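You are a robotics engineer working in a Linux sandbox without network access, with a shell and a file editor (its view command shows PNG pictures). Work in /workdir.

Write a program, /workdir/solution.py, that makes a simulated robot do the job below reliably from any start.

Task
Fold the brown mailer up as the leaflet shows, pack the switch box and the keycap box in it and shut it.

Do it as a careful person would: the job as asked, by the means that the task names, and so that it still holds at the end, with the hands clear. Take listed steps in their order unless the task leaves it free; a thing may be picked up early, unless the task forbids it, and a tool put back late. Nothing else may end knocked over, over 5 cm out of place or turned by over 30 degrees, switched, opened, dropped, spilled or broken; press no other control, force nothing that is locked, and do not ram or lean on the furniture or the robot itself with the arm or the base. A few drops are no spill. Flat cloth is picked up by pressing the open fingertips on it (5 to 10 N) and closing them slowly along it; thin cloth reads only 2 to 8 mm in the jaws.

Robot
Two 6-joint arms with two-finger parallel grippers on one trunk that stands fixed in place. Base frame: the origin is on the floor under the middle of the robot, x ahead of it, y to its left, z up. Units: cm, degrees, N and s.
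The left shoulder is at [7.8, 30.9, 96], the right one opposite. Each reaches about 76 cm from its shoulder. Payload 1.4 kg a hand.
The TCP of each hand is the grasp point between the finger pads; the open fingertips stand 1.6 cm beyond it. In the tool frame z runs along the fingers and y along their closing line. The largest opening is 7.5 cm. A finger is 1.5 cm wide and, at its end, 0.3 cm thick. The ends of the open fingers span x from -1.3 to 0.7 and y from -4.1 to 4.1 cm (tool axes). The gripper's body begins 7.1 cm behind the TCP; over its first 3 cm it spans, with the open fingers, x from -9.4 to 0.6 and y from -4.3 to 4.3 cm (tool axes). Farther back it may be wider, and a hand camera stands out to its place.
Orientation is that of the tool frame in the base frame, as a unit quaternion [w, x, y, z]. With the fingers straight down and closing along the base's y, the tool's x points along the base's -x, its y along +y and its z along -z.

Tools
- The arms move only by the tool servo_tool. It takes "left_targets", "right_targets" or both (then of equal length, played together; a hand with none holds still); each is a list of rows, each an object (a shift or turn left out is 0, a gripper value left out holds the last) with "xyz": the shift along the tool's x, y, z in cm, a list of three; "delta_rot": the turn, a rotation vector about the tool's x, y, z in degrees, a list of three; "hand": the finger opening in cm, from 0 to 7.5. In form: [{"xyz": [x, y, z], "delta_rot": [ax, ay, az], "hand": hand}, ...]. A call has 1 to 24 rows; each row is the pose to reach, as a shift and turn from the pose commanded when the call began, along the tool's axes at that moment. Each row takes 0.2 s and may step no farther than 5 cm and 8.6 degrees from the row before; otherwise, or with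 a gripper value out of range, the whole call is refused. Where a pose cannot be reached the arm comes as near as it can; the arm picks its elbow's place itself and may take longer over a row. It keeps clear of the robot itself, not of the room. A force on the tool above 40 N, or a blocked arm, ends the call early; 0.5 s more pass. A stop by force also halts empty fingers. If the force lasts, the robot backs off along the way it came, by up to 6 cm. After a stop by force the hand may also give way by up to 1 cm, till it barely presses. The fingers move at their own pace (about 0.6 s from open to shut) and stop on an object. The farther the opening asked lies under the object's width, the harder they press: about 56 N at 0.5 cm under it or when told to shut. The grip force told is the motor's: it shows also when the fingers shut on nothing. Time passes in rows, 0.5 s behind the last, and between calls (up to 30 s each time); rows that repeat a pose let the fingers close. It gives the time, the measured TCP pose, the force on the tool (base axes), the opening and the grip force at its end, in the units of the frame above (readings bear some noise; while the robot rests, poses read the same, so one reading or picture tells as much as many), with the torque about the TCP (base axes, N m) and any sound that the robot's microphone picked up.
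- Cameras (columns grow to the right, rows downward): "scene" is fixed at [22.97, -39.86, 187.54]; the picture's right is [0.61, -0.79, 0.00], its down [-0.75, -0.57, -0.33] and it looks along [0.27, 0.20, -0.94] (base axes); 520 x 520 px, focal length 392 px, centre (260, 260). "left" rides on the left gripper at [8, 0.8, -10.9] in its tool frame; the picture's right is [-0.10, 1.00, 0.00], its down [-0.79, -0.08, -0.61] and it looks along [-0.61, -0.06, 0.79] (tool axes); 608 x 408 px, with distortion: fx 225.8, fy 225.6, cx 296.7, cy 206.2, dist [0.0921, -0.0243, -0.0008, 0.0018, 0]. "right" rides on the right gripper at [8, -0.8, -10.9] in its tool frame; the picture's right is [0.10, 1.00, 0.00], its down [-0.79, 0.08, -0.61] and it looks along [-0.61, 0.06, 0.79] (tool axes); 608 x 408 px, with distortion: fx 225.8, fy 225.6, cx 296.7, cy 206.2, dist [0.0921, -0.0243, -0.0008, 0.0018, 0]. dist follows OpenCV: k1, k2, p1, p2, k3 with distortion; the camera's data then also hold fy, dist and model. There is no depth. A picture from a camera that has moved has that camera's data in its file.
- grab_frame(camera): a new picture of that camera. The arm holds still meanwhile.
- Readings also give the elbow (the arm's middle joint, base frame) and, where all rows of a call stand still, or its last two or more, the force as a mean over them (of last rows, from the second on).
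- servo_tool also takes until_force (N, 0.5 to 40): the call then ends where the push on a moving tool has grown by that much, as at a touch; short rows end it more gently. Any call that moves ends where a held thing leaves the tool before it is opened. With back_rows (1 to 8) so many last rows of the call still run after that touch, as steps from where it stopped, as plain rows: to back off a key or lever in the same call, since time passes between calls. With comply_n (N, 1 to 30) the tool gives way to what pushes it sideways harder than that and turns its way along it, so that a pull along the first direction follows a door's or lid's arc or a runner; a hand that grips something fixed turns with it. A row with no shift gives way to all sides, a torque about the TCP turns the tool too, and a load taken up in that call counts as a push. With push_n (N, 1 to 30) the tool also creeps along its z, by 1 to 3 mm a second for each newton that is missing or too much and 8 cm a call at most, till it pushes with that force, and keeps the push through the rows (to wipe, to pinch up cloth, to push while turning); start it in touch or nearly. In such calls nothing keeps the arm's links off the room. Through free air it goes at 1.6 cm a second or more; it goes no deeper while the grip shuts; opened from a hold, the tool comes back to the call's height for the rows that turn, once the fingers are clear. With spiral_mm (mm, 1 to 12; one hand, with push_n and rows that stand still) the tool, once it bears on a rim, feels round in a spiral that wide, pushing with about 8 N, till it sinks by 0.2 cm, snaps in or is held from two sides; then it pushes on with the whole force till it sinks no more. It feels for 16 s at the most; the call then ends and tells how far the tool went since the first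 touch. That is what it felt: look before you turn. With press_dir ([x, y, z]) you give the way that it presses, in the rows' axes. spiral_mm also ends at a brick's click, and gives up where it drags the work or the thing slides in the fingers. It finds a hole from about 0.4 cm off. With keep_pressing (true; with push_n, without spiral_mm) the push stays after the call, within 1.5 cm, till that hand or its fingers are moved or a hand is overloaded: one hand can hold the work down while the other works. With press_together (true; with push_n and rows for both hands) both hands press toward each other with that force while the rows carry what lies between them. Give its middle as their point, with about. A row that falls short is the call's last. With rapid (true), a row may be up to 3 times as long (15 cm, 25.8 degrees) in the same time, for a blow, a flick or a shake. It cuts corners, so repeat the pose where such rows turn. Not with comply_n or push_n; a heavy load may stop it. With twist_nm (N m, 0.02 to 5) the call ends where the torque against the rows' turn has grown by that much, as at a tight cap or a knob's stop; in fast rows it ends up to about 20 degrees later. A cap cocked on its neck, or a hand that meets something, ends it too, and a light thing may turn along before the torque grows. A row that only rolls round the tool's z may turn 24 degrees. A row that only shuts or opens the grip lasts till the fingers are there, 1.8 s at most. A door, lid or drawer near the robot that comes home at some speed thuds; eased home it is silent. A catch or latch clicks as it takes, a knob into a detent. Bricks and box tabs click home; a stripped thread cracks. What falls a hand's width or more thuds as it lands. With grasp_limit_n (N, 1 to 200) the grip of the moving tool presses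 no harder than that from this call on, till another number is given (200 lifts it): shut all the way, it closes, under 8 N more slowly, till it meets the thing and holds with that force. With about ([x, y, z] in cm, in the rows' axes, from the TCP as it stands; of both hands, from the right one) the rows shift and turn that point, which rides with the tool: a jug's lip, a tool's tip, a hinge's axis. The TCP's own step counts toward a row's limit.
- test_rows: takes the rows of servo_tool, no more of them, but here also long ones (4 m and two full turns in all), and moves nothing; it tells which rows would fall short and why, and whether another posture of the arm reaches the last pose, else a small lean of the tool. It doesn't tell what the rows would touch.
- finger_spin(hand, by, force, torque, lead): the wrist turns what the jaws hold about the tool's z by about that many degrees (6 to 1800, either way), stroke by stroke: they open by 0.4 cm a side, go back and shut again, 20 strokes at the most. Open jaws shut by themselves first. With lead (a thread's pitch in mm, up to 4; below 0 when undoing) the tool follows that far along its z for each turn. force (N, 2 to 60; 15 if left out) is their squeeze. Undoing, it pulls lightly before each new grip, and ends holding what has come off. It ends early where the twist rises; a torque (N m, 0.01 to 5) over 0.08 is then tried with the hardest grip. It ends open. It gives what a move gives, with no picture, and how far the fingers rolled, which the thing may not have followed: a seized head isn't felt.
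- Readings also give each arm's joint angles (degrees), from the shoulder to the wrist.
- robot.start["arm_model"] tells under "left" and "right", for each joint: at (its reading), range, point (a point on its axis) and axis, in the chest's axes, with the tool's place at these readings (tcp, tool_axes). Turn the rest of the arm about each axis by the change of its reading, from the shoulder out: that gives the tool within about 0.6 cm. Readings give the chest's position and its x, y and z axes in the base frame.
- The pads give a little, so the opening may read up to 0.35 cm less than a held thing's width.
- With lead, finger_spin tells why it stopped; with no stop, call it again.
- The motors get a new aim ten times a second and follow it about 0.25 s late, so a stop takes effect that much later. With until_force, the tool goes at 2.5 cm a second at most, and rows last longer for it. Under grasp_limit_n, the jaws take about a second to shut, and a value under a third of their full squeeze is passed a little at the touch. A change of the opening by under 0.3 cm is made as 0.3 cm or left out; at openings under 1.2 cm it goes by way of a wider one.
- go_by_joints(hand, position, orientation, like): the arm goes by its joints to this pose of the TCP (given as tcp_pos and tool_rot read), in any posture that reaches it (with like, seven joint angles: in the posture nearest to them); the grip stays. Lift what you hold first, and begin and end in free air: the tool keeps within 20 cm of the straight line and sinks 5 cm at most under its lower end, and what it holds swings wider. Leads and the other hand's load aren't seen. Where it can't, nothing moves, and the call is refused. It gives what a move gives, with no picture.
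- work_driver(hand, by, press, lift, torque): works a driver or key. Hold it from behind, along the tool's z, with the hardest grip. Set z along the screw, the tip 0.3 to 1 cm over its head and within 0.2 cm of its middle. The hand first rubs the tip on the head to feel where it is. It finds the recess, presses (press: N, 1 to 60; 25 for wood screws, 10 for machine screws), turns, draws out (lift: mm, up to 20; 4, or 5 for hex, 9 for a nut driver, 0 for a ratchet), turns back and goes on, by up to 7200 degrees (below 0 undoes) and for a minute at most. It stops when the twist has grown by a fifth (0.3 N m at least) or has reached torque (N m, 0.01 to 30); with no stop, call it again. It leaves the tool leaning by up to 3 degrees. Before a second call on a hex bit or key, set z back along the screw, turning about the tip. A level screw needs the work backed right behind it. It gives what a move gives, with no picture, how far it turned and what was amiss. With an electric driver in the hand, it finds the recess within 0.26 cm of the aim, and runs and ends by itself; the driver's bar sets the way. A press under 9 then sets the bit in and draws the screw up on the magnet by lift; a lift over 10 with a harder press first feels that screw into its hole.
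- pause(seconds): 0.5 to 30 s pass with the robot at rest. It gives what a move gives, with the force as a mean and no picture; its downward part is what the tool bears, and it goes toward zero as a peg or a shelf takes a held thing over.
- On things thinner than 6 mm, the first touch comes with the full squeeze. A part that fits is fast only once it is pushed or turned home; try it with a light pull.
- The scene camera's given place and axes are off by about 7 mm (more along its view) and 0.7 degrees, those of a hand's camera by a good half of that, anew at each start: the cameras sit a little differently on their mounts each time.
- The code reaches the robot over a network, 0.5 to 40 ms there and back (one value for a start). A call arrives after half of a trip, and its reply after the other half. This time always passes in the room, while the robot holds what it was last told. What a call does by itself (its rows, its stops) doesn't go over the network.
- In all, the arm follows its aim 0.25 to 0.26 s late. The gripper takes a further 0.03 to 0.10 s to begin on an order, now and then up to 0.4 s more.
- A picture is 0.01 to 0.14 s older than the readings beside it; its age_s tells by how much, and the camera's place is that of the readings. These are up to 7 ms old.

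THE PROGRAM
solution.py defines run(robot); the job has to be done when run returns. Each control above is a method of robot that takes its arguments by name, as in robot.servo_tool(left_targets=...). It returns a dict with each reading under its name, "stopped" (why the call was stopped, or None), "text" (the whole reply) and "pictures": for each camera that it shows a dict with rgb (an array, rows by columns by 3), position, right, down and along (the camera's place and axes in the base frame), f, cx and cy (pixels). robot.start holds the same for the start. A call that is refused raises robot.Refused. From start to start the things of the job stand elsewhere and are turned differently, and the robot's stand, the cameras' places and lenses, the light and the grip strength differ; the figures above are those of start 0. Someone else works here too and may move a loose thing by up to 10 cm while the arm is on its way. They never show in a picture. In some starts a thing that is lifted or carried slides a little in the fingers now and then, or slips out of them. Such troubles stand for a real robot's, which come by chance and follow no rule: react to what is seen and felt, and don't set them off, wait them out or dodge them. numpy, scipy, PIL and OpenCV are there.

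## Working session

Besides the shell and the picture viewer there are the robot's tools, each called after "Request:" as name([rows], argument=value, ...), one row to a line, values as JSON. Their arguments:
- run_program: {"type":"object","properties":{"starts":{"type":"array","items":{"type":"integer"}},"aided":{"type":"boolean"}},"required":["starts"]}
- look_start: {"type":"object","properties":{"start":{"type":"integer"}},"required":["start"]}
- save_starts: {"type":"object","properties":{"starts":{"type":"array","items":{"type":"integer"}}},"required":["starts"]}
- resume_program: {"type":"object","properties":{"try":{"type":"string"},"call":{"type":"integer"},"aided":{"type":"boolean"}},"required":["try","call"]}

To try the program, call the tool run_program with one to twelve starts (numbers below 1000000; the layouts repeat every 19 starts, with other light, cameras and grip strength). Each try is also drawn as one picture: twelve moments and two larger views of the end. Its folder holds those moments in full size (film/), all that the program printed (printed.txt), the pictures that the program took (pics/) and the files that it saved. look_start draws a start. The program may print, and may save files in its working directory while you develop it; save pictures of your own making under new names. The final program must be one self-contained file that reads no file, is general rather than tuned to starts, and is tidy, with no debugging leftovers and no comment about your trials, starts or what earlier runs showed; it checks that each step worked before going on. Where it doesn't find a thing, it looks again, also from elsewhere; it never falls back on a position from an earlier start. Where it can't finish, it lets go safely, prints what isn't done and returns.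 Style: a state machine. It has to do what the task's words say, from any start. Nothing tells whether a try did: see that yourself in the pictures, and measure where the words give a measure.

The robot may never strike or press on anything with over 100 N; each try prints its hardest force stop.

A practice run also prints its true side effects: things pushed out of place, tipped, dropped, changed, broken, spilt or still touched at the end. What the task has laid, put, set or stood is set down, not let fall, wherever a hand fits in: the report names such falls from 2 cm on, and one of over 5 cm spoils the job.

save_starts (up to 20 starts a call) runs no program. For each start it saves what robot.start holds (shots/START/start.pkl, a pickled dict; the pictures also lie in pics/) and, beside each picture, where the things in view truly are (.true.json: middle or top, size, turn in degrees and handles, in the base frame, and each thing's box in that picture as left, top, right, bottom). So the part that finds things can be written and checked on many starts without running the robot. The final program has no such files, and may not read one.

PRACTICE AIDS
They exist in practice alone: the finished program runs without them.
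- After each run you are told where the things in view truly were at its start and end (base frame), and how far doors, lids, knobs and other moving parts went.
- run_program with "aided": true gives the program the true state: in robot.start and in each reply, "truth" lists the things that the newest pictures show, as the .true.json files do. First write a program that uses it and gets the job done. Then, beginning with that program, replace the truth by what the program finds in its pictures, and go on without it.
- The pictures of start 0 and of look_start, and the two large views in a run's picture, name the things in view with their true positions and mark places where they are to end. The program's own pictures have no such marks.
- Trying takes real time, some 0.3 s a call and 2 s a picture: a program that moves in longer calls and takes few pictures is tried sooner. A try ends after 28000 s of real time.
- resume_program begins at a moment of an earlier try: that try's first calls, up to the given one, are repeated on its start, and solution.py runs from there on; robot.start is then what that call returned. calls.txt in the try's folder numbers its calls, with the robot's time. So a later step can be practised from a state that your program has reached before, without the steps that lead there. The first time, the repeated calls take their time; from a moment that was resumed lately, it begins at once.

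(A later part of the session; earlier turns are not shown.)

View /workdir/tmp/a.png

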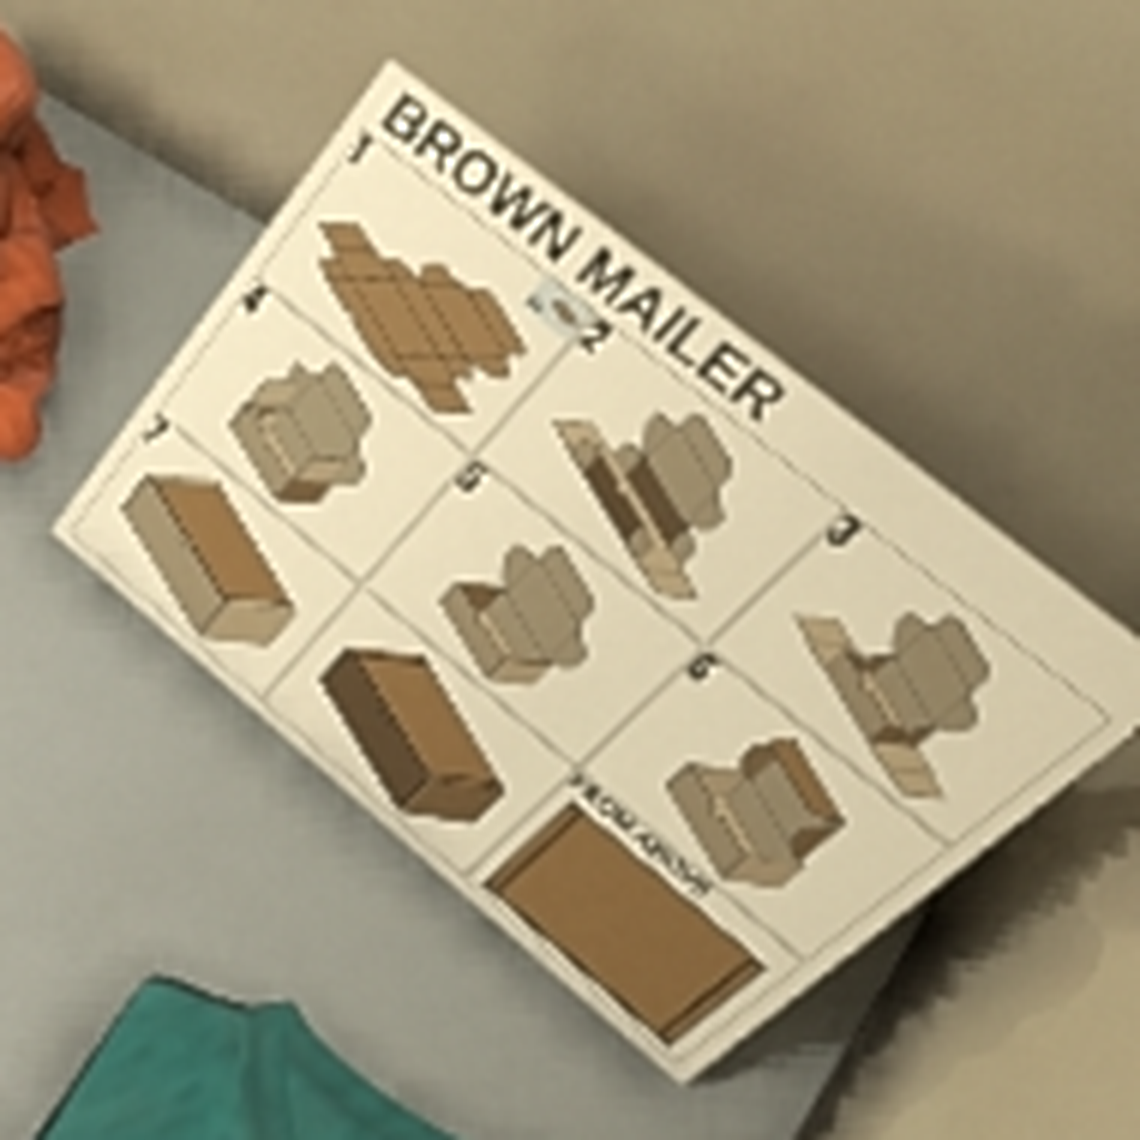

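View /workdir/tmp/b.png

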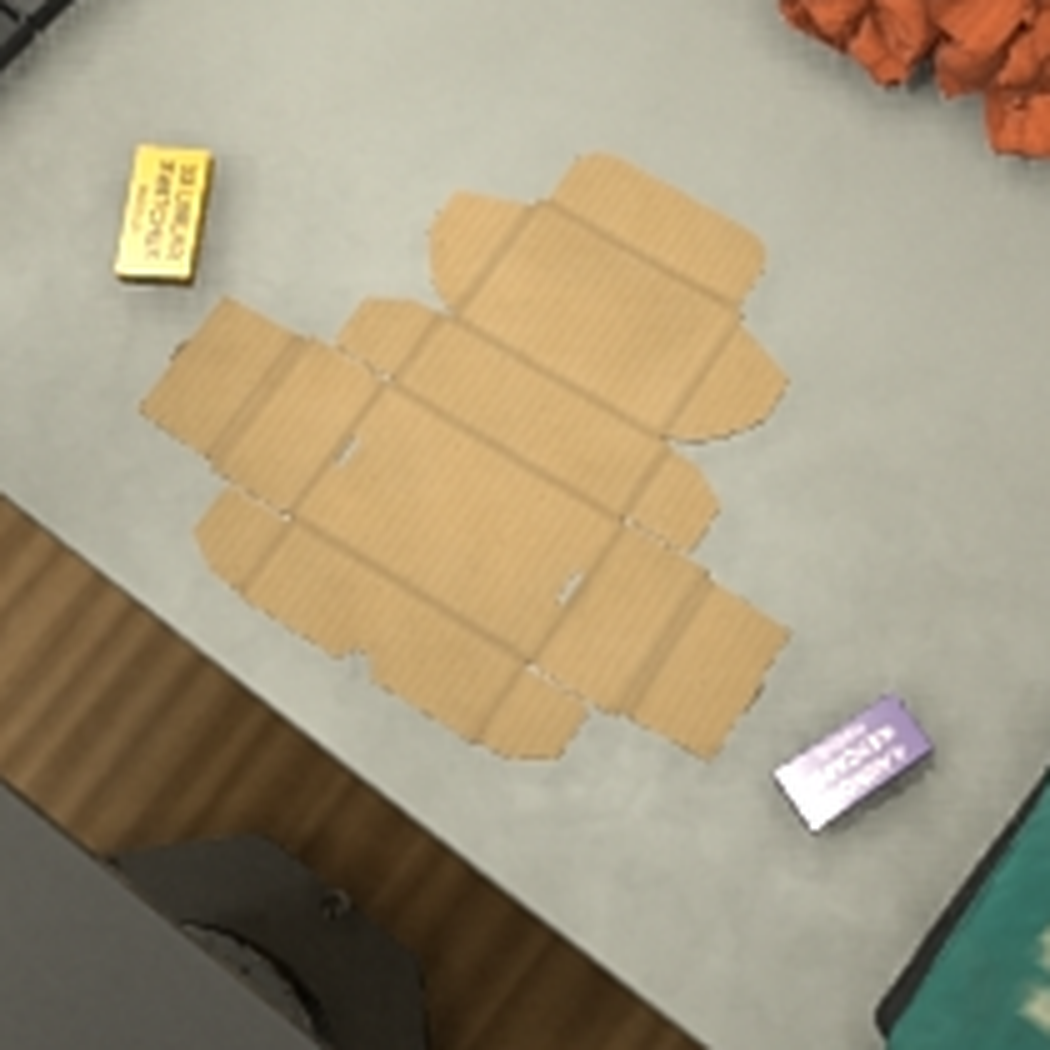

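View /workdir/tmp/c.png

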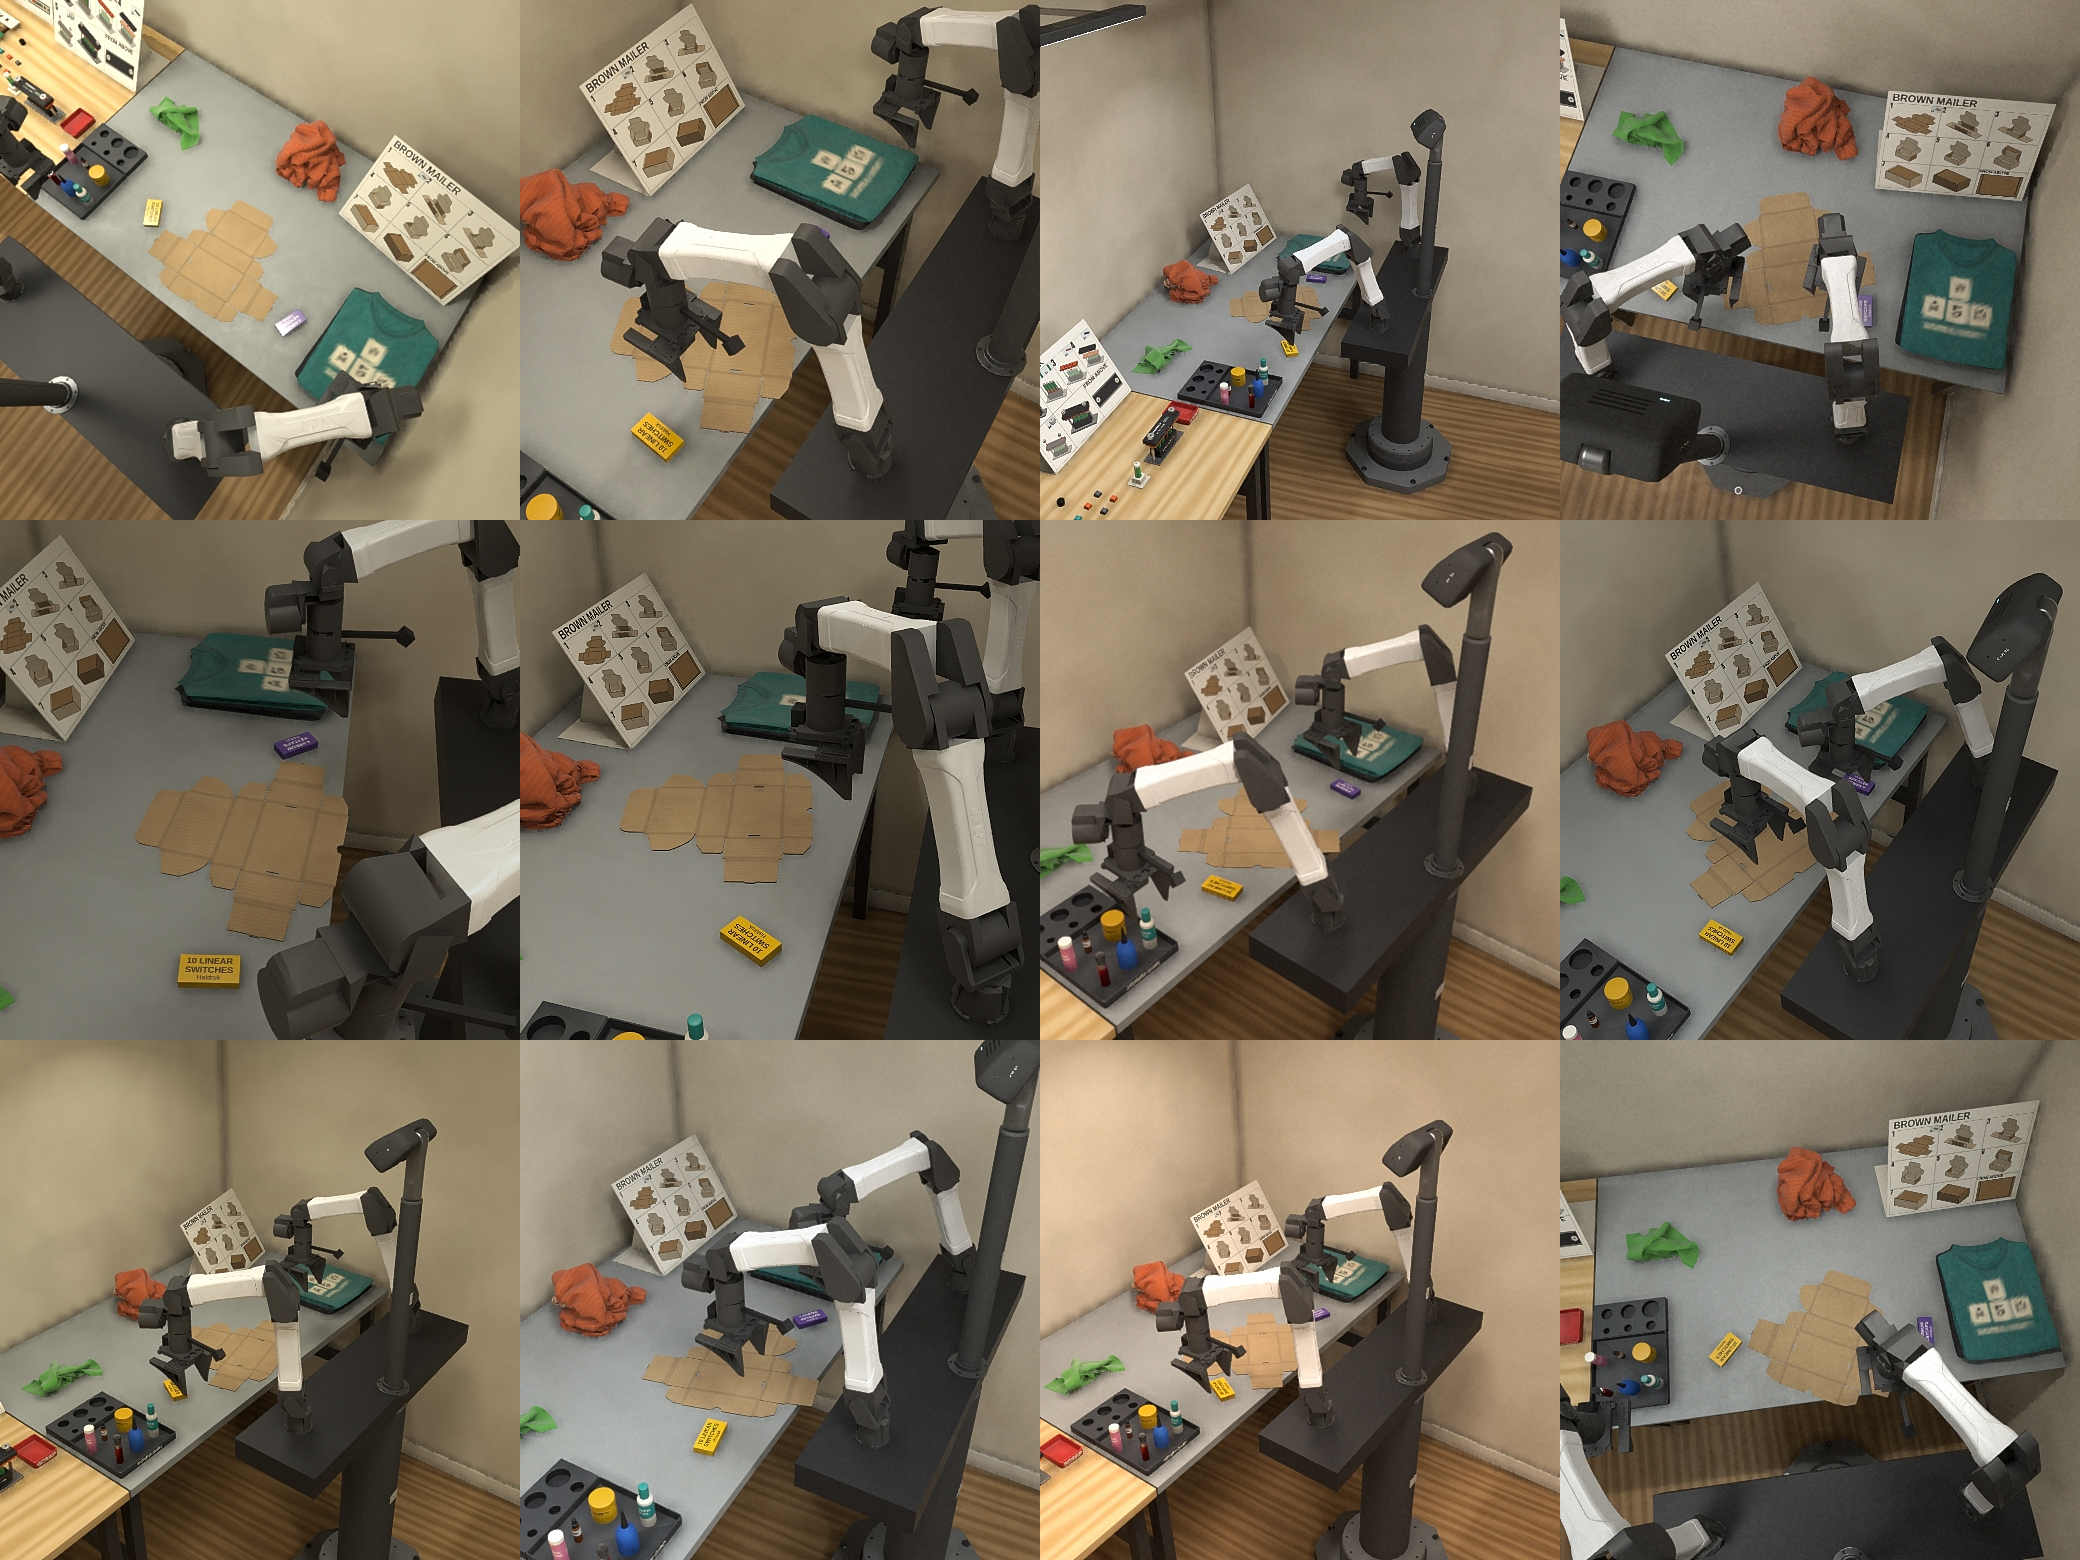

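View /workdir/tmp/d.png

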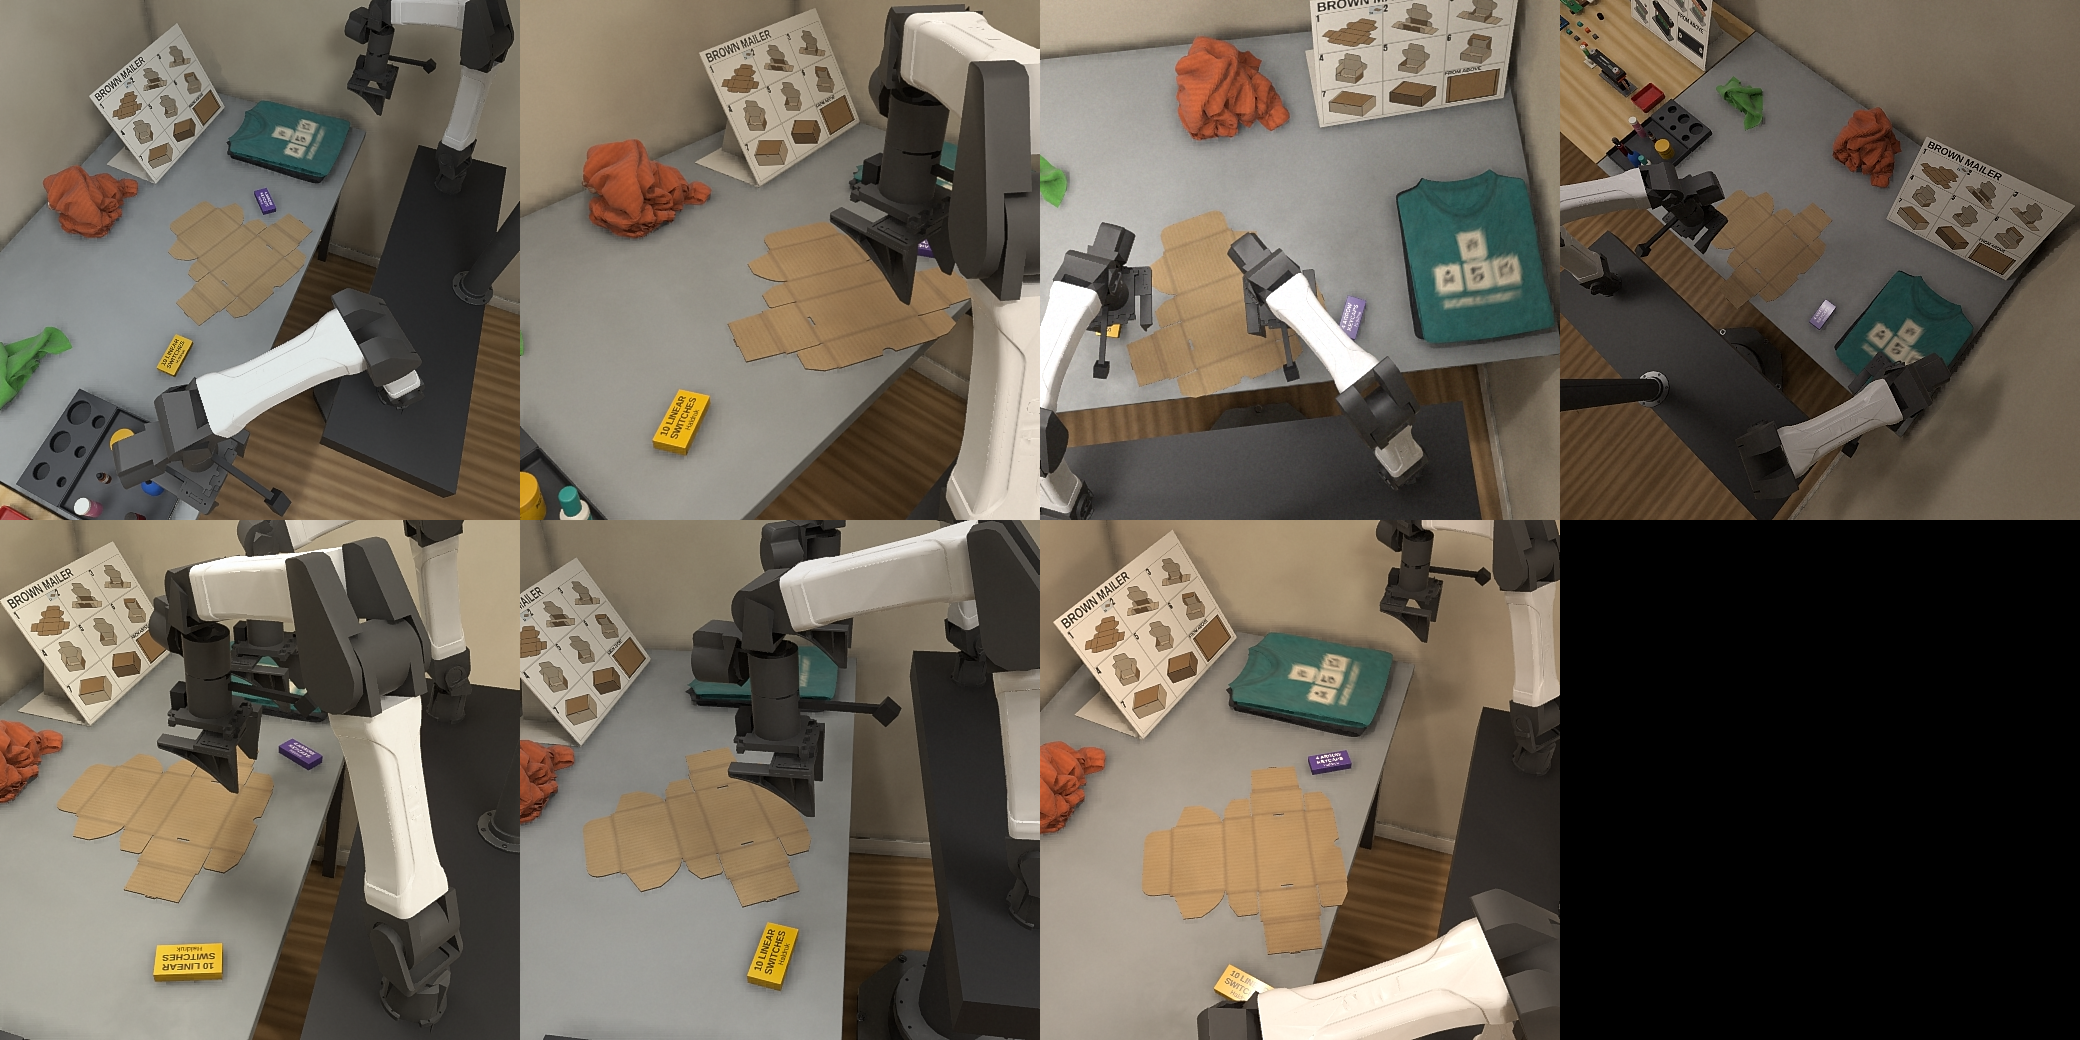

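```bash
cd /workdir; python3 -c "
import json,pickle
import numpy as np
names=set()
for i in range(19):
    T={}
    for c in ['scene','left','right']:
        for t in json.load(open(f'shots/{i}/pics/000_{c}.true.json'))['things']: T[t['name']]=t
    names|=set(T)
    d=pickle.load(open(f'shots/{i}/start.pkl','rb'))
    s=f'{i}: '
    for n in ['brown mailer','switch box','keycap box']:
        if n in T: s+=f\"{n[:6]} {T[n]['centre']} {T[n]['size']} {T[n]['yaw']} | \"
    print(s)
    p=d['pictures']['scene']
    print('     ',d['left_tcp_pos'],d['right_tcp_pos'],p['position'],p['f'],d['chest position'], d['pictures']['left']['f'])
print(names)
for i in range(19):
  for c in ['scene','left','right']:
    for t in json.load(open(f'shots/{i}/pics/000_{c}.true.json'))['things']:
        if t['name'].startswith('brown mailer ') and t['name'] in names:
            names.discard(t['name']); print(i,t)
"
```

```text
0: brown  [44.0, -6.3, 74.1] [17.6, 10.3, 0.3] -85.0 | switch [48.4, 21.3, 74.8] [9.0, 4.6, 1.7] -147.0 | keycap [46.2, -34.2, 74.8] [8.5, 4.0, 1.7] 161.0 | 
      [28.19, 43.34, 95.13] [29.43, -56.15, 95.43] [ 22.97 -39.86 187.54] 391.6 [0.01, -0.0, 96.0] 225.8
1: brown  [41.5, 15.3, 74.1] [17.6, 10.3, 0.3] -64.0 | switch [41.6, 42.0, 74.8] [9.0, 4.6, 1.7] -6.0 | keycap [43.0, -14.0, 74.8] [8.5, 4.0, 1.7] 79.0 | 
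      [36.21, 34.23, 95.21] [30.53, -38.79, 94.82] [ -7.86  77.08 188.32] 686.6 [0.01, -0.02, 95.99] 225.8
2: brown  [48.2, 6.2, 74.1] [17.6, 10.3, 0.3] -62.0 | switch [37.6, 38.4, 74.8] [9.0, 4.6, 1.7] -55.0 | keycap [44.9, -15.7, 74.8] [8.5, 4.0, 1.7] 8.0 | 
      [28.23, 57.17, 95.43] [28.97, -42.61, 95.11] [-40.85 247.17 229.32] 714.3 [-0.01, -0.01, 96.0] 225.8
3: brown  [41.4, -9.5, 74.1] [17.6, 10.3, 0.3] -67.0 | switch [32.0, 27.0, 74.8] [9.0, 4.6, 1.7] 64.0 | keycap [36.8, -28.8, 74.8] [8.5, 4.0, 1.7] 11.0 | 
      [26.74, 5.09, 95.38] [34.05, -19.89, 95.19] [  2.52 -23.84 224.23] 565.4 [0.01, 0.0, 96.0] 225.8
4: brown  [43.6, -2.8, 74.1] [17.6, 10.3, 0.3] -94.0 | switch [50.5, 25.8, 74.8] [9.0, 4.6, 1.7] -172.0 | keycap [44.3, -28.6, 74.8] [8.5, 4.0, 1.7] 38.0 | 
      [27.44, 45.35, 98.77] [35.04, -18.2, 95.26] [ 35.58  74.59 161.31] 637.7 [-0.0, 0.01, 95.99] 225.8
5: brown  [49.3, -16.3, 74.1] [17.6, 10.3, 0.3] -76.0 | switch [39.6, 17.6, 74.8] [9.0, 4.6, 1.7] -26.0 | keycap [37.9, -34.7, 74.8] [8.5, 4.0, 1.7] -22.0 | 
      [27.35, 1.63, 98.03] [20.68, -51.41, 98.29] [ 12.77  92.15 156.72] 714.3 [0.0, -0.0, 96.0] 225.8
6: brown  [44.2, 7.6, 74.1] [17.6, 10.3, 0.3] -142.0 | switch [38.7, 27.8, 74.8] [9.0, 4.6, 1.7] 11.0 | keycap [39.7, -25.6, 74.8] [8.5, 4.0, 1.7] -6.0 | 
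      [29.97, 55.4, 95.43] [31.03, -12.02, 95.4] [-54.6  118.39 190.98] 714.3 [-0.0, 0.0, 96.0] 225.8
7: brown  [44.6, 8.9, 74.1] [17.6, 10.3, 0.3] -105.0 | switch [38.7, 35.5, 74.8] [9.0, 4.6, 1.7] 1.0 | keycap [37.2, -21.1, 74.8] [8.5, 4.0, 1.7] 3.0 | 
      [30.92, 24.92, 102.67] [27.03, -3.23, 95.42] [-26.72  93.42 217.35] 714.3 [-0.01, 0.0, 96.01] 225.8
8: brown  [48.2, -2.8, 74.1] [17.6, 10.3, 0.3] -76.0 | switch [53.2, 27.2, 74.8] [9.0, 4.6, 1.7] 153.0 | keycap [52.0, -28.7, 74.8] [8.5, 4.0, 1.7] -35.0 | 
      [26.86, 45.36, 99.44] [37.21, -21.7, 95.22] [-75.19 148.24 203.96] 714.3 [-0.02, -0.01, 96.0] 225.8
9: brown  [46.7, 17.8, 74.1] [17.6, 10.3, 0.3] -165.0 | switch [40.2, 36.6, 74.8] [9.0, 4.6, 1.7] -78.0 | keycap [40.3, -12.5, 74.8] [8.5, 4.0, 1.7] -126.0 | 
      [32.93, 30.56, 95.25] [27.12, -2.46, 95.42] [-25.01 125.85 188.  ] 714.3 [-0.02, 0.01, 96.0] 225.8
10: brown  [48.6, 0.4, 74.1] [17.6, 10.3, 0.3] -49.0 | switch [45.2, 25.1, 74.8] [9.0, 4.6, 1.7] -26.0 | keycap [44.7, -24.9, 74.8] [8.5, 4.0, 1.7] -111.0 | 
      [26.14, 46.47, 100.55] [35.9, -16.23, 95.33] [-72.93 148.01 211.44] 714.3 [0.01, 0.01, 96.0] 225.8
11: brown  [45.5, -0.2, 74.1] [17.6, 10.3, 0.3] -117.0 | switch [51.0, 26.3, 74.8] [9.0, 4.6, 1.7] 136.0 | keycap [48.6, -30.8, 74.8] [8.5, 4.0, 1.7] -7.0 | 
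      [26.82, 46.0, 101.59] [30.96, -12.25, 98.57] [ 22.62   2.84 195.76] 431.9 [0.0, -0.0, 96.02] 225.8
12: brown  [48.3, 6.9, 74.1] [17.6, 10.3, 0.3] -112.0 | switch [53.3, 37.1, 74.8] [9.0, 4.6, 1.7] -90.0 | keycap [52.7, -15.3, 74.8] [8.5, 4.0, 1.7] 132.0 | 
      [28.61, 56.88, 95.36] [28.71, -42.89, 97.15] [ 18.49  64.29 170.62] 432.0 [-0.0, -0.02, 95.99] 225.8
13: brown  [46.1, -7.9, 74.1] [17.6, 10.3, 0.3] -116.0 | switch [49.1, 27.0, 74.8] [9.0, 4.6, 1.7] -63.0 | keycap [47.8, -29.6, 74.8] [8.5, 4.0, 1.7] 25.0 | 
      [26.27, 7.99, 101.09] [30.12, -55.54, 95.49] [  2.3   58.19 142.86] 624.9 [-0.0, 0.01, 96.0] 225.8
14: brown  [36.1, 0.4, 74.1] [17.6, 10.3, 0.3] -77.0 | switch [42.2, 24.4, 74.8] [9.0, 4.6, 1.7] -14.0 | keycap [35.9, -25.5, 74.8] [8.5, 4.0, 1.7] -23.0 | 
      [35.92, 16.87, 95.31] [31.73, -10.67, 95.3] [ 15.17 -11.8  224.96] 714.3 [0.0, -0.0, 95.99] 225.8
15: brown  [45.6, 4.4, 74.1] [17.6, 10.3, 0.3] -4.0 | switch [41.8, 37.8, 74.8] [9.0, 4.6, 1.7] -115.0 | keycap [40.2, -19.6, 74.8] [8.5, 4.0, 1.7] 4.0 | 
      [29.52, 15.86, 98.09] [28.44, -43.21, 100.03] [ 25.38 -30.41 188.57] 373.3 [0.01, 0.01, 96.0] 225.8
16: brown  [45.0, -4.2, 74.1] [17.6, 10.3, 0.3] -90.0 | switch [34.4, 26.3, 74.8] [9.0, 4.6, 1.7] 19.0 | keycap [31.9, -25.0, 74.8] [8.5, 4.0, 1.7] 150.0 | 
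      [32.23, 8.3, 95.48] [30.75, -13.01, 95.43] [ 10.74  67.94 142.47] 578.9 [0.0, 0.01, 96.0] 225.8
17: brown  [49.3, 3.4, 74.1] [17.6, 10.3, 0.3] -63.0 | switch [38.2, 32.5, 74.8] [9.0, 4.6, 1.7] -99.0 | keycap [44.1, -20.6, 74.8] [8.5, 4.0, 1.7] 31.0 | 
      [33.98, 20.53, 95.39] [31.21, -12.21, 99.49] [ 29.67  79.62 142.  ] 561.5 [-0.0, 0.02, 95.99] 225.8
18: brown  [46.7, -5.1, 74.1] [17.6, 10.3, 0.3] -65.0 | switch [43.2, 23.0, 74.8] [9.0, 4.6, 1.7] 169.0 | keycap [44.4, -28.8, 74.8] [8.5, 4.0, 1.7] -149.0 | 
      [27.81, 44.57, 94.98] [30.58, -54.52, 95.49] [ 22.25  57.41 169.21] 612.1 [-0.0, 0.01, 96.0] 225.8
{'brown mailer front wall', 'brown mailer inside', 'brown mailer right wall top', 'folded black t-shirt', 'red lens brush', 'brown mailer right front ear', 'brown mailer right back ear', 'brown mailer right lid wing', 'lens fluid bottle', 'putty pot', 'brown mailer lid', 'brown mailer tuck flap', 'brown mailer back wall', 'brown mailer', 'brown mailer left inner wall', 'keycap box', 'brown mailer left wall top', 'air blower', 'brown mailer right inner wall', 'brown mailer left front ear', 'switch box', 'screen spray', 'cleaning caddy', 'brown mailer right outer wall', 'folded teal t-shirt', 'brown mailer left outer wall', 'brown mailer left back ear', 'brown mailer left lid wing', 'swab tube'}
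0 {'name': 'brown mailer inside', 'top': [44.4, -6.3, 74.3], 'size': [13.2, 7.6], 'yaw': -85.0}
0 {'name': 'brown mailer left inner wall', 'centre': [42.3, 11.7, 74.1], 'handles': [[42.2, 13.8, 74.1]], 'moves': 'turns', 'axis': [1.0, 0.09, 0.0], 'pivot': [42.6, 8.9, 74.1], 'now': -0.0, 'shut_open': [90.0, 0.0], 'box': [148, 229, 179, 261]}
0 {'name': 'brown mailer right inner wall', 'centre': [45.7, -24.4, 74.1], 'handles': [[45.9, -26.5, 74.1]], 'moves': 'turns', 'axis': [-1.0, -0.09, 0.0], 'pivot': [45.4, -21.6, 74.1], 'now': -0.0, 'shut_open': [90.0, 0.0], 'box': [245, 287, 278, 322]}
0 {'name': 'brown mailer left wall top', 'centre': [42.6, 8.6, 74.1], 'moves': 'turns', 'axis': [1.0, 0.09, 0.0], 'pivot': [42.7, 8.2, 74.1], 'now': -0.0, 'shut_open': [90.0, 0.0], 'box': [161, 237, 181, 263]}
1 {'name': 'brown mailer left outer wall', 'centre': [36.4, 25.9, 74.1], 'moves': 'turns', 'axis': [0.9, 0.43, 0.0], 'pivot': [37.7, 23.3, 74.1], 'now': -0.0, 'shut_open': [90.0, 0.0], 'box': [182, 371, 242, 404]}
1 {'name': 'brown mailer left back ear', 'centre': [44.0, 28.4, 74.1], 'handles': [[42.9, 29.8, 74.1]], 'moves': 'turns', 'axis': [0.9, 0.43, 0.0], 'pivot': [45.2, 26.5, 74.1], 'now': 0.0, 'shut_open': [90.0, 0.0], 'box': [161, 367, 188, 391]}
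1 {'name': 'brown mailer left front ear', 'centre': [29.7, 21.6, 74.1], 'handles': [[29.3, 23.3, 74.1]], 'moves': 'turns', 'axis': [0.9, 0.43, 0.0], 'pivot': [30.5, 19.5, 74.1], 'now': -0.0, 'shut_open': [90.0, 0.0], 'box': [240, 375, 270, 400]}
1 {'name': 'brown mailer left lid wing', 'centre': [51.7, 31.1, 74.1], 'handles': [[51.7, 33.3, 74.1]], 'moves': 'turns', 'axis': [0.9, 0.43, 0.0], 'pivot': [52.4, 29.1, 74.1], 'now': 0.0, 'shut_open': [90.0, 0.0], 'box': [115, 358, 152, 383]}
1 {'name': 'brown mailer back wall', 'centre': [48.8, 18.8, 74.1], 'moves': 'turns', 'axis': [0.43, -0.9, 0.0], 'pivot': [46.1, 17.5, 74.1], 'now': -0.0, 'shut_open': [90.0, 0.0], 'box': [162, 298, 205, 370]}
1 {'name': 'brown mailer front wall', 'centre': [34.3, 11.9, 74.1], 'moves': 'turns', 'axis': [-0.43, 0.9, 0.0], 'pivot': [36.9, 13.1, 74.1], 'now': 0.0, 'shut_open': [90.0, 0.0], 'box': [242, 306, 277, 379]}
1 {'name': 'brown mailer lid', 'centre': [55.9, 22.2, 74.1], 'moves': 'turns', 'axis': [0.43, -0.9, 0.0], 'pivot': [51.4, 20.1, 74.1], 'now': -0.0, 'shut_open': [90.0, 0.0], 'box': [112, 326, 164, 362]}
2 {'name': 'brown mailer right front ear', 'centre': [46.2, -7.0, 74.1], 'handles': [[47.3, -8.3, 74.1]], 'moves': 'turns', 'axis': [-0.89, -0.47, 0.0], 'pivot': [45.0, -5.1, 74.1], 'now': -0.0, 'shut_open': [90.0, 0.0], 'box': [261, 286, 274, 292]}
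3 {'name': 'brown mailer right outer wall', 'centre': [46.0, -20.3, 74.1], 'moves': 'turns', 'axis': [-0.92, -0.39, 0.0], 'pivot': [44.8, -17.6, 74.1], 'now': -0.0, 'shut_open': [90.0, 0.0]}
3 {'name': 'brown mailer right wall top', 'centre': [47.2, -23.3, 74.1], 'moves': 'turns', 'axis': [-0.92, -0.39, 0.0], 'pivot': [47.1, -22.9, 74.1], 'now': -0.0, 'shut_open': [90.0, 0.0]}
3 {'name': 'brown mailer right back ear', 'centre': [52.9, -16.3, 74.1], 'handles': [[53.2, -18.0, 74.1]], 'moves': 'turns', 'axis': [-0.92, -0.39, 0.0], 'pivot': [52.2, -14.1, 74.1], 'now': 0.0, 'shut_open': [90.0, 0.0]}
4 {'name': 'brown mailer right lid wing', 'centre': [58.8, -13.7, 74.1], 'handles': [[59.7, -15.8, 74.1]], 'moves': 'turns', 'axis': [-1.0, 0.07, 0.0], 'pivot': [58.8, -11.6, 74.1], 'now': 0.0, 'shut_open': [90.0, 0.0], 'box': [189, 256, 234, 279]}
9 {'name': 'brown mailer tuck flap', 'centre': [52.8, -4.8, 74.1], 'handles': [[53.2, -6.6, 74.1]], 'moves': 'turns', 'axis': [-0.97, -0.26, 0.0], 'pivot': [52.1, -2.4, 74.1], 'now': -0.0, 'shut_open': [90.0, 0.0], 'box': [248, 283, 259, 292]}
```

```bash
cd /workdir; cat > tmp/geo.py <<'E'
import json,pickle,collections
import numpy as np
G=collections.defaultdict(list)
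for i in range(19):
    T={}
    for c in ['scene','left','right']:
        for t in json.load(open(f'shots/{i}/pics/000_{c}.true.json'))['things']: T[t['name']]=t
    m=T['brown mailer']; a=np.radians(m['yaw']+90); R=np.array([[np.cos(a),np.sin(a)],[-np.sin(a),np.cos(a)]])
    for n,t in T.items():
        if n.startswith('brown mailer '):
            for k in ['centre','pivot','top']:
                if k in t: G[n,k].append(R@(np.array(t[k][:2])-m['centre'][:2]))
            if 'handles' in t: G[n,'h'].append(R@(np.array(t['handles'][0][:2])-m['centre'][:2]))
    print(i,[(n[:12],t['centre'][:2]) for n,t in T.items() if n in('folded teal t-shirt','cleaning caddy')])
for k in sorted(G): print(k,np.round(np.mean(G[k],0),2),np.round(np.std(G[k],0),2),len(G[k]))
E
python3 tmp/geo.py
cat > tmp/rect.py <<'E'
import json,pickle,cv2,sys
import numpy as np
def proj(p,P):
    d=P-p['position']; x=d@p['right']/(d@p['along']); y=d@p['down']/(d@p['along'])
    return p['cx']+p['f']*x,p['cy']+p['f']*y
out=[]
for i in [18,17]:
    d=pickle.load(open(f'shots/{i}/start.pkl','rb')); p=d['pictures']['scene']
    T={t['name']:t for t in json.load(open(f'shots/{i}/pics/000_scene.true.json'))['things']}
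    m=T['brown mailer']; a=np.radians(m['yaw']+90)
    s=20
    u,v=np.meshgrid(30-np.arange(46*s)/s,25-np.arange(50*s)/s,indexing='ij')
    P=np.stack([m['centre'][0]+u*np.cos(a)-v*np.sin(a),m['centre'][1]+u*np.sin(a)+v*np.cos(a),74.2+0*u],-1)
    x,y=proj(p,P)
    out.append(cv2.remap(p['rgb'],x.astype('f4'),y.astype('f4'),cv2.INTER_CUBIC)[:,:,::-1])
cv2.imwrite('tmp/a.png',np.hstack(out))
E
python3 tmp/rect.py
```

```text
0 [('folded teal ', [51.4, -57.6]), ('cleaning cad', [48.3, 47.8])]
1 [('folded teal ', [51.4, -37.6])]
2 [('folded teal ', [51.4, -37.6]), ('cleaning cad', [48.3, 67.8])]
3 []
4 []
5 [('folded teal ', [51.4, -57.6])]
6 []
7 []
8 []
9 []
10 []
11 []
12 [('folded teal ', [56.4, -42.6]), ('cleaning cad', [53.3, 62.8])]
13 [('folded teal ', [56.4, -52.6])]
14 []
15 [('folded teal ', [51.4, -42.6])]
16 []
17 []
18 [('folded teal ', [56.4, -52.6]), ('cleaning cad', [53.3, 52.8])]
('brown mailer back wall', 'centre') [8.07 0.01] [0.04 0.05] 11
('brown mailer back wall', 'pivot') [5.15 0.02] [0.04 0.05] 11
('brown mailer front wall', 'centre') [-8.02  0.02] [0.05 0.08] 14
('brown mailer front wall', 'pivot') [-5.14 -0.01] [0.03 0.05] 14
('brown mailer inside', 'top') [0.42 0.01] [0.03 0.02] 19
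('brown mailer left back ear', 'centre') [ 7.89 10.76] [0.08 0.05] 8
('brown mailer left back ear', 'h') [ 7.51 12.45] [0.09 0.05] 8
('brown mailer left back ear', 'pivot') [8.11 8.52] [0.09 0.06] 8
('brown mailer left front ear', 'centre') [-7.91 10.75] [0.06 0.07] 12
('brown mailer left front ear', 'h') [-7.52 12.46] [0.09 0.06] 12
('brown mailer left front ear', 'pivot') [-8.14  8.52] [0.06 0.07] 12
('brown mailer left inner wall', 'centre') [1.000e-02 1.814e+01] [0.14 0.05] 12
('brown mailer left inner wall', 'h') [2.000e-02 2.023e+01] [0.14 0.04] 12
('brown mailer left inner wall', 'pivot') [ 0.02 15.32] [0.11 0.04] 12
('brown mailer left lid wing', 'centre') [15.97  9.85] [0.1 0.1] 5
('brown mailer left lid wing', 'h') [16.99 11.82] [0.08 0.09] 5
('brown mailer left lid wing', 'pivot') [15.79  7.73] [0.07 0.1 ] 5
('brown mailer left outer wall', 'centre') [ 0.   11.77] [0.08 0.04] 11
('brown mailer left outer wall', 'pivot') [-0.    8.86] [0.07 0.03] 11
('brown mailer left wall top', 'centre') [-0.   15.01] [0.1  0.04] 12
('brown mailer left wall top', 'pivot') [ 0.   14.63] [0.09 0.03] 12
('brown mailer lid', 'centre') [ 1.598e+01 -1.000e-02] [0.04 0.09] 3
('brown mailer lid', 'pivot') [11.    0.03] [0.01 0.04] 3
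('brown mailer right back ear', 'centre') [  7.9  -10.75] [0.07 0.07] 9
('brown mailer right back ear', 'h') [  7.5  -12.44] [0.07 0.07] 9
('brown mailer right back ear', 'pivot') [ 8.12 -8.5 ] [0.04 0.07] 9
('brown mailer right front ear', 'centre') [ -7.91 -10.72] [0.06 0.06] 15
('brown mailer right front ear', 'h') [ -7.54 -12.41] [0.07 0.07] 15
('brown mailer right front ear', 'pivot') [-8.13 -8.47] [0.05 0.04] 15
('brown mailer right inner wall', 'centre') [-1.000e-02 -1.814e+01] [0.11 0.04] 13
('brown mailer right inner wall', 'h') [ 1.000e-02 -2.023e+01] [0.1  0.04] 13
('brown mailer right inner wall', 'pivot') [-1.000e-02 -1.532e+01] [0.08 0.03] 13
('brown mailer right lid wing', 'centre') [15.94 -9.85] [0.03 0.07] 5
('brown mailer right lid wing', 'h') [ 16.95 -11.88] [0.06 0.06] 5
('brown mailer right lid wing', 'pivot') [15.73 -7.76] [0.04 0.07] 5
('brown mailer right outer wall', 'centre') [ -0.   -11.75] [0.07 0.04] 12
('brown mailer right outer wall', 'pivot') [-0.01 -8.84] [0.07 0.03] 12
('brown mailer right wall top', 'centre') [-1.000e-02 -1.497e+01] [0.08 0.05] 13
('brown mailer right wall top', 'pivot') [ -0.02 -14.62] [0.07 0.05] 13
('brown mailer tuck flap', 'centre') [23.48  0.09] [0.07 0.05] 2
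('brown mailer tuck flap', 'h') [2.525e+01 1.000e-02] [0.   0.05] 2
('brown mailer tuck flap', 'pivot') [2.093e+01 2.000e-02] [0.02 0.04] 2
```

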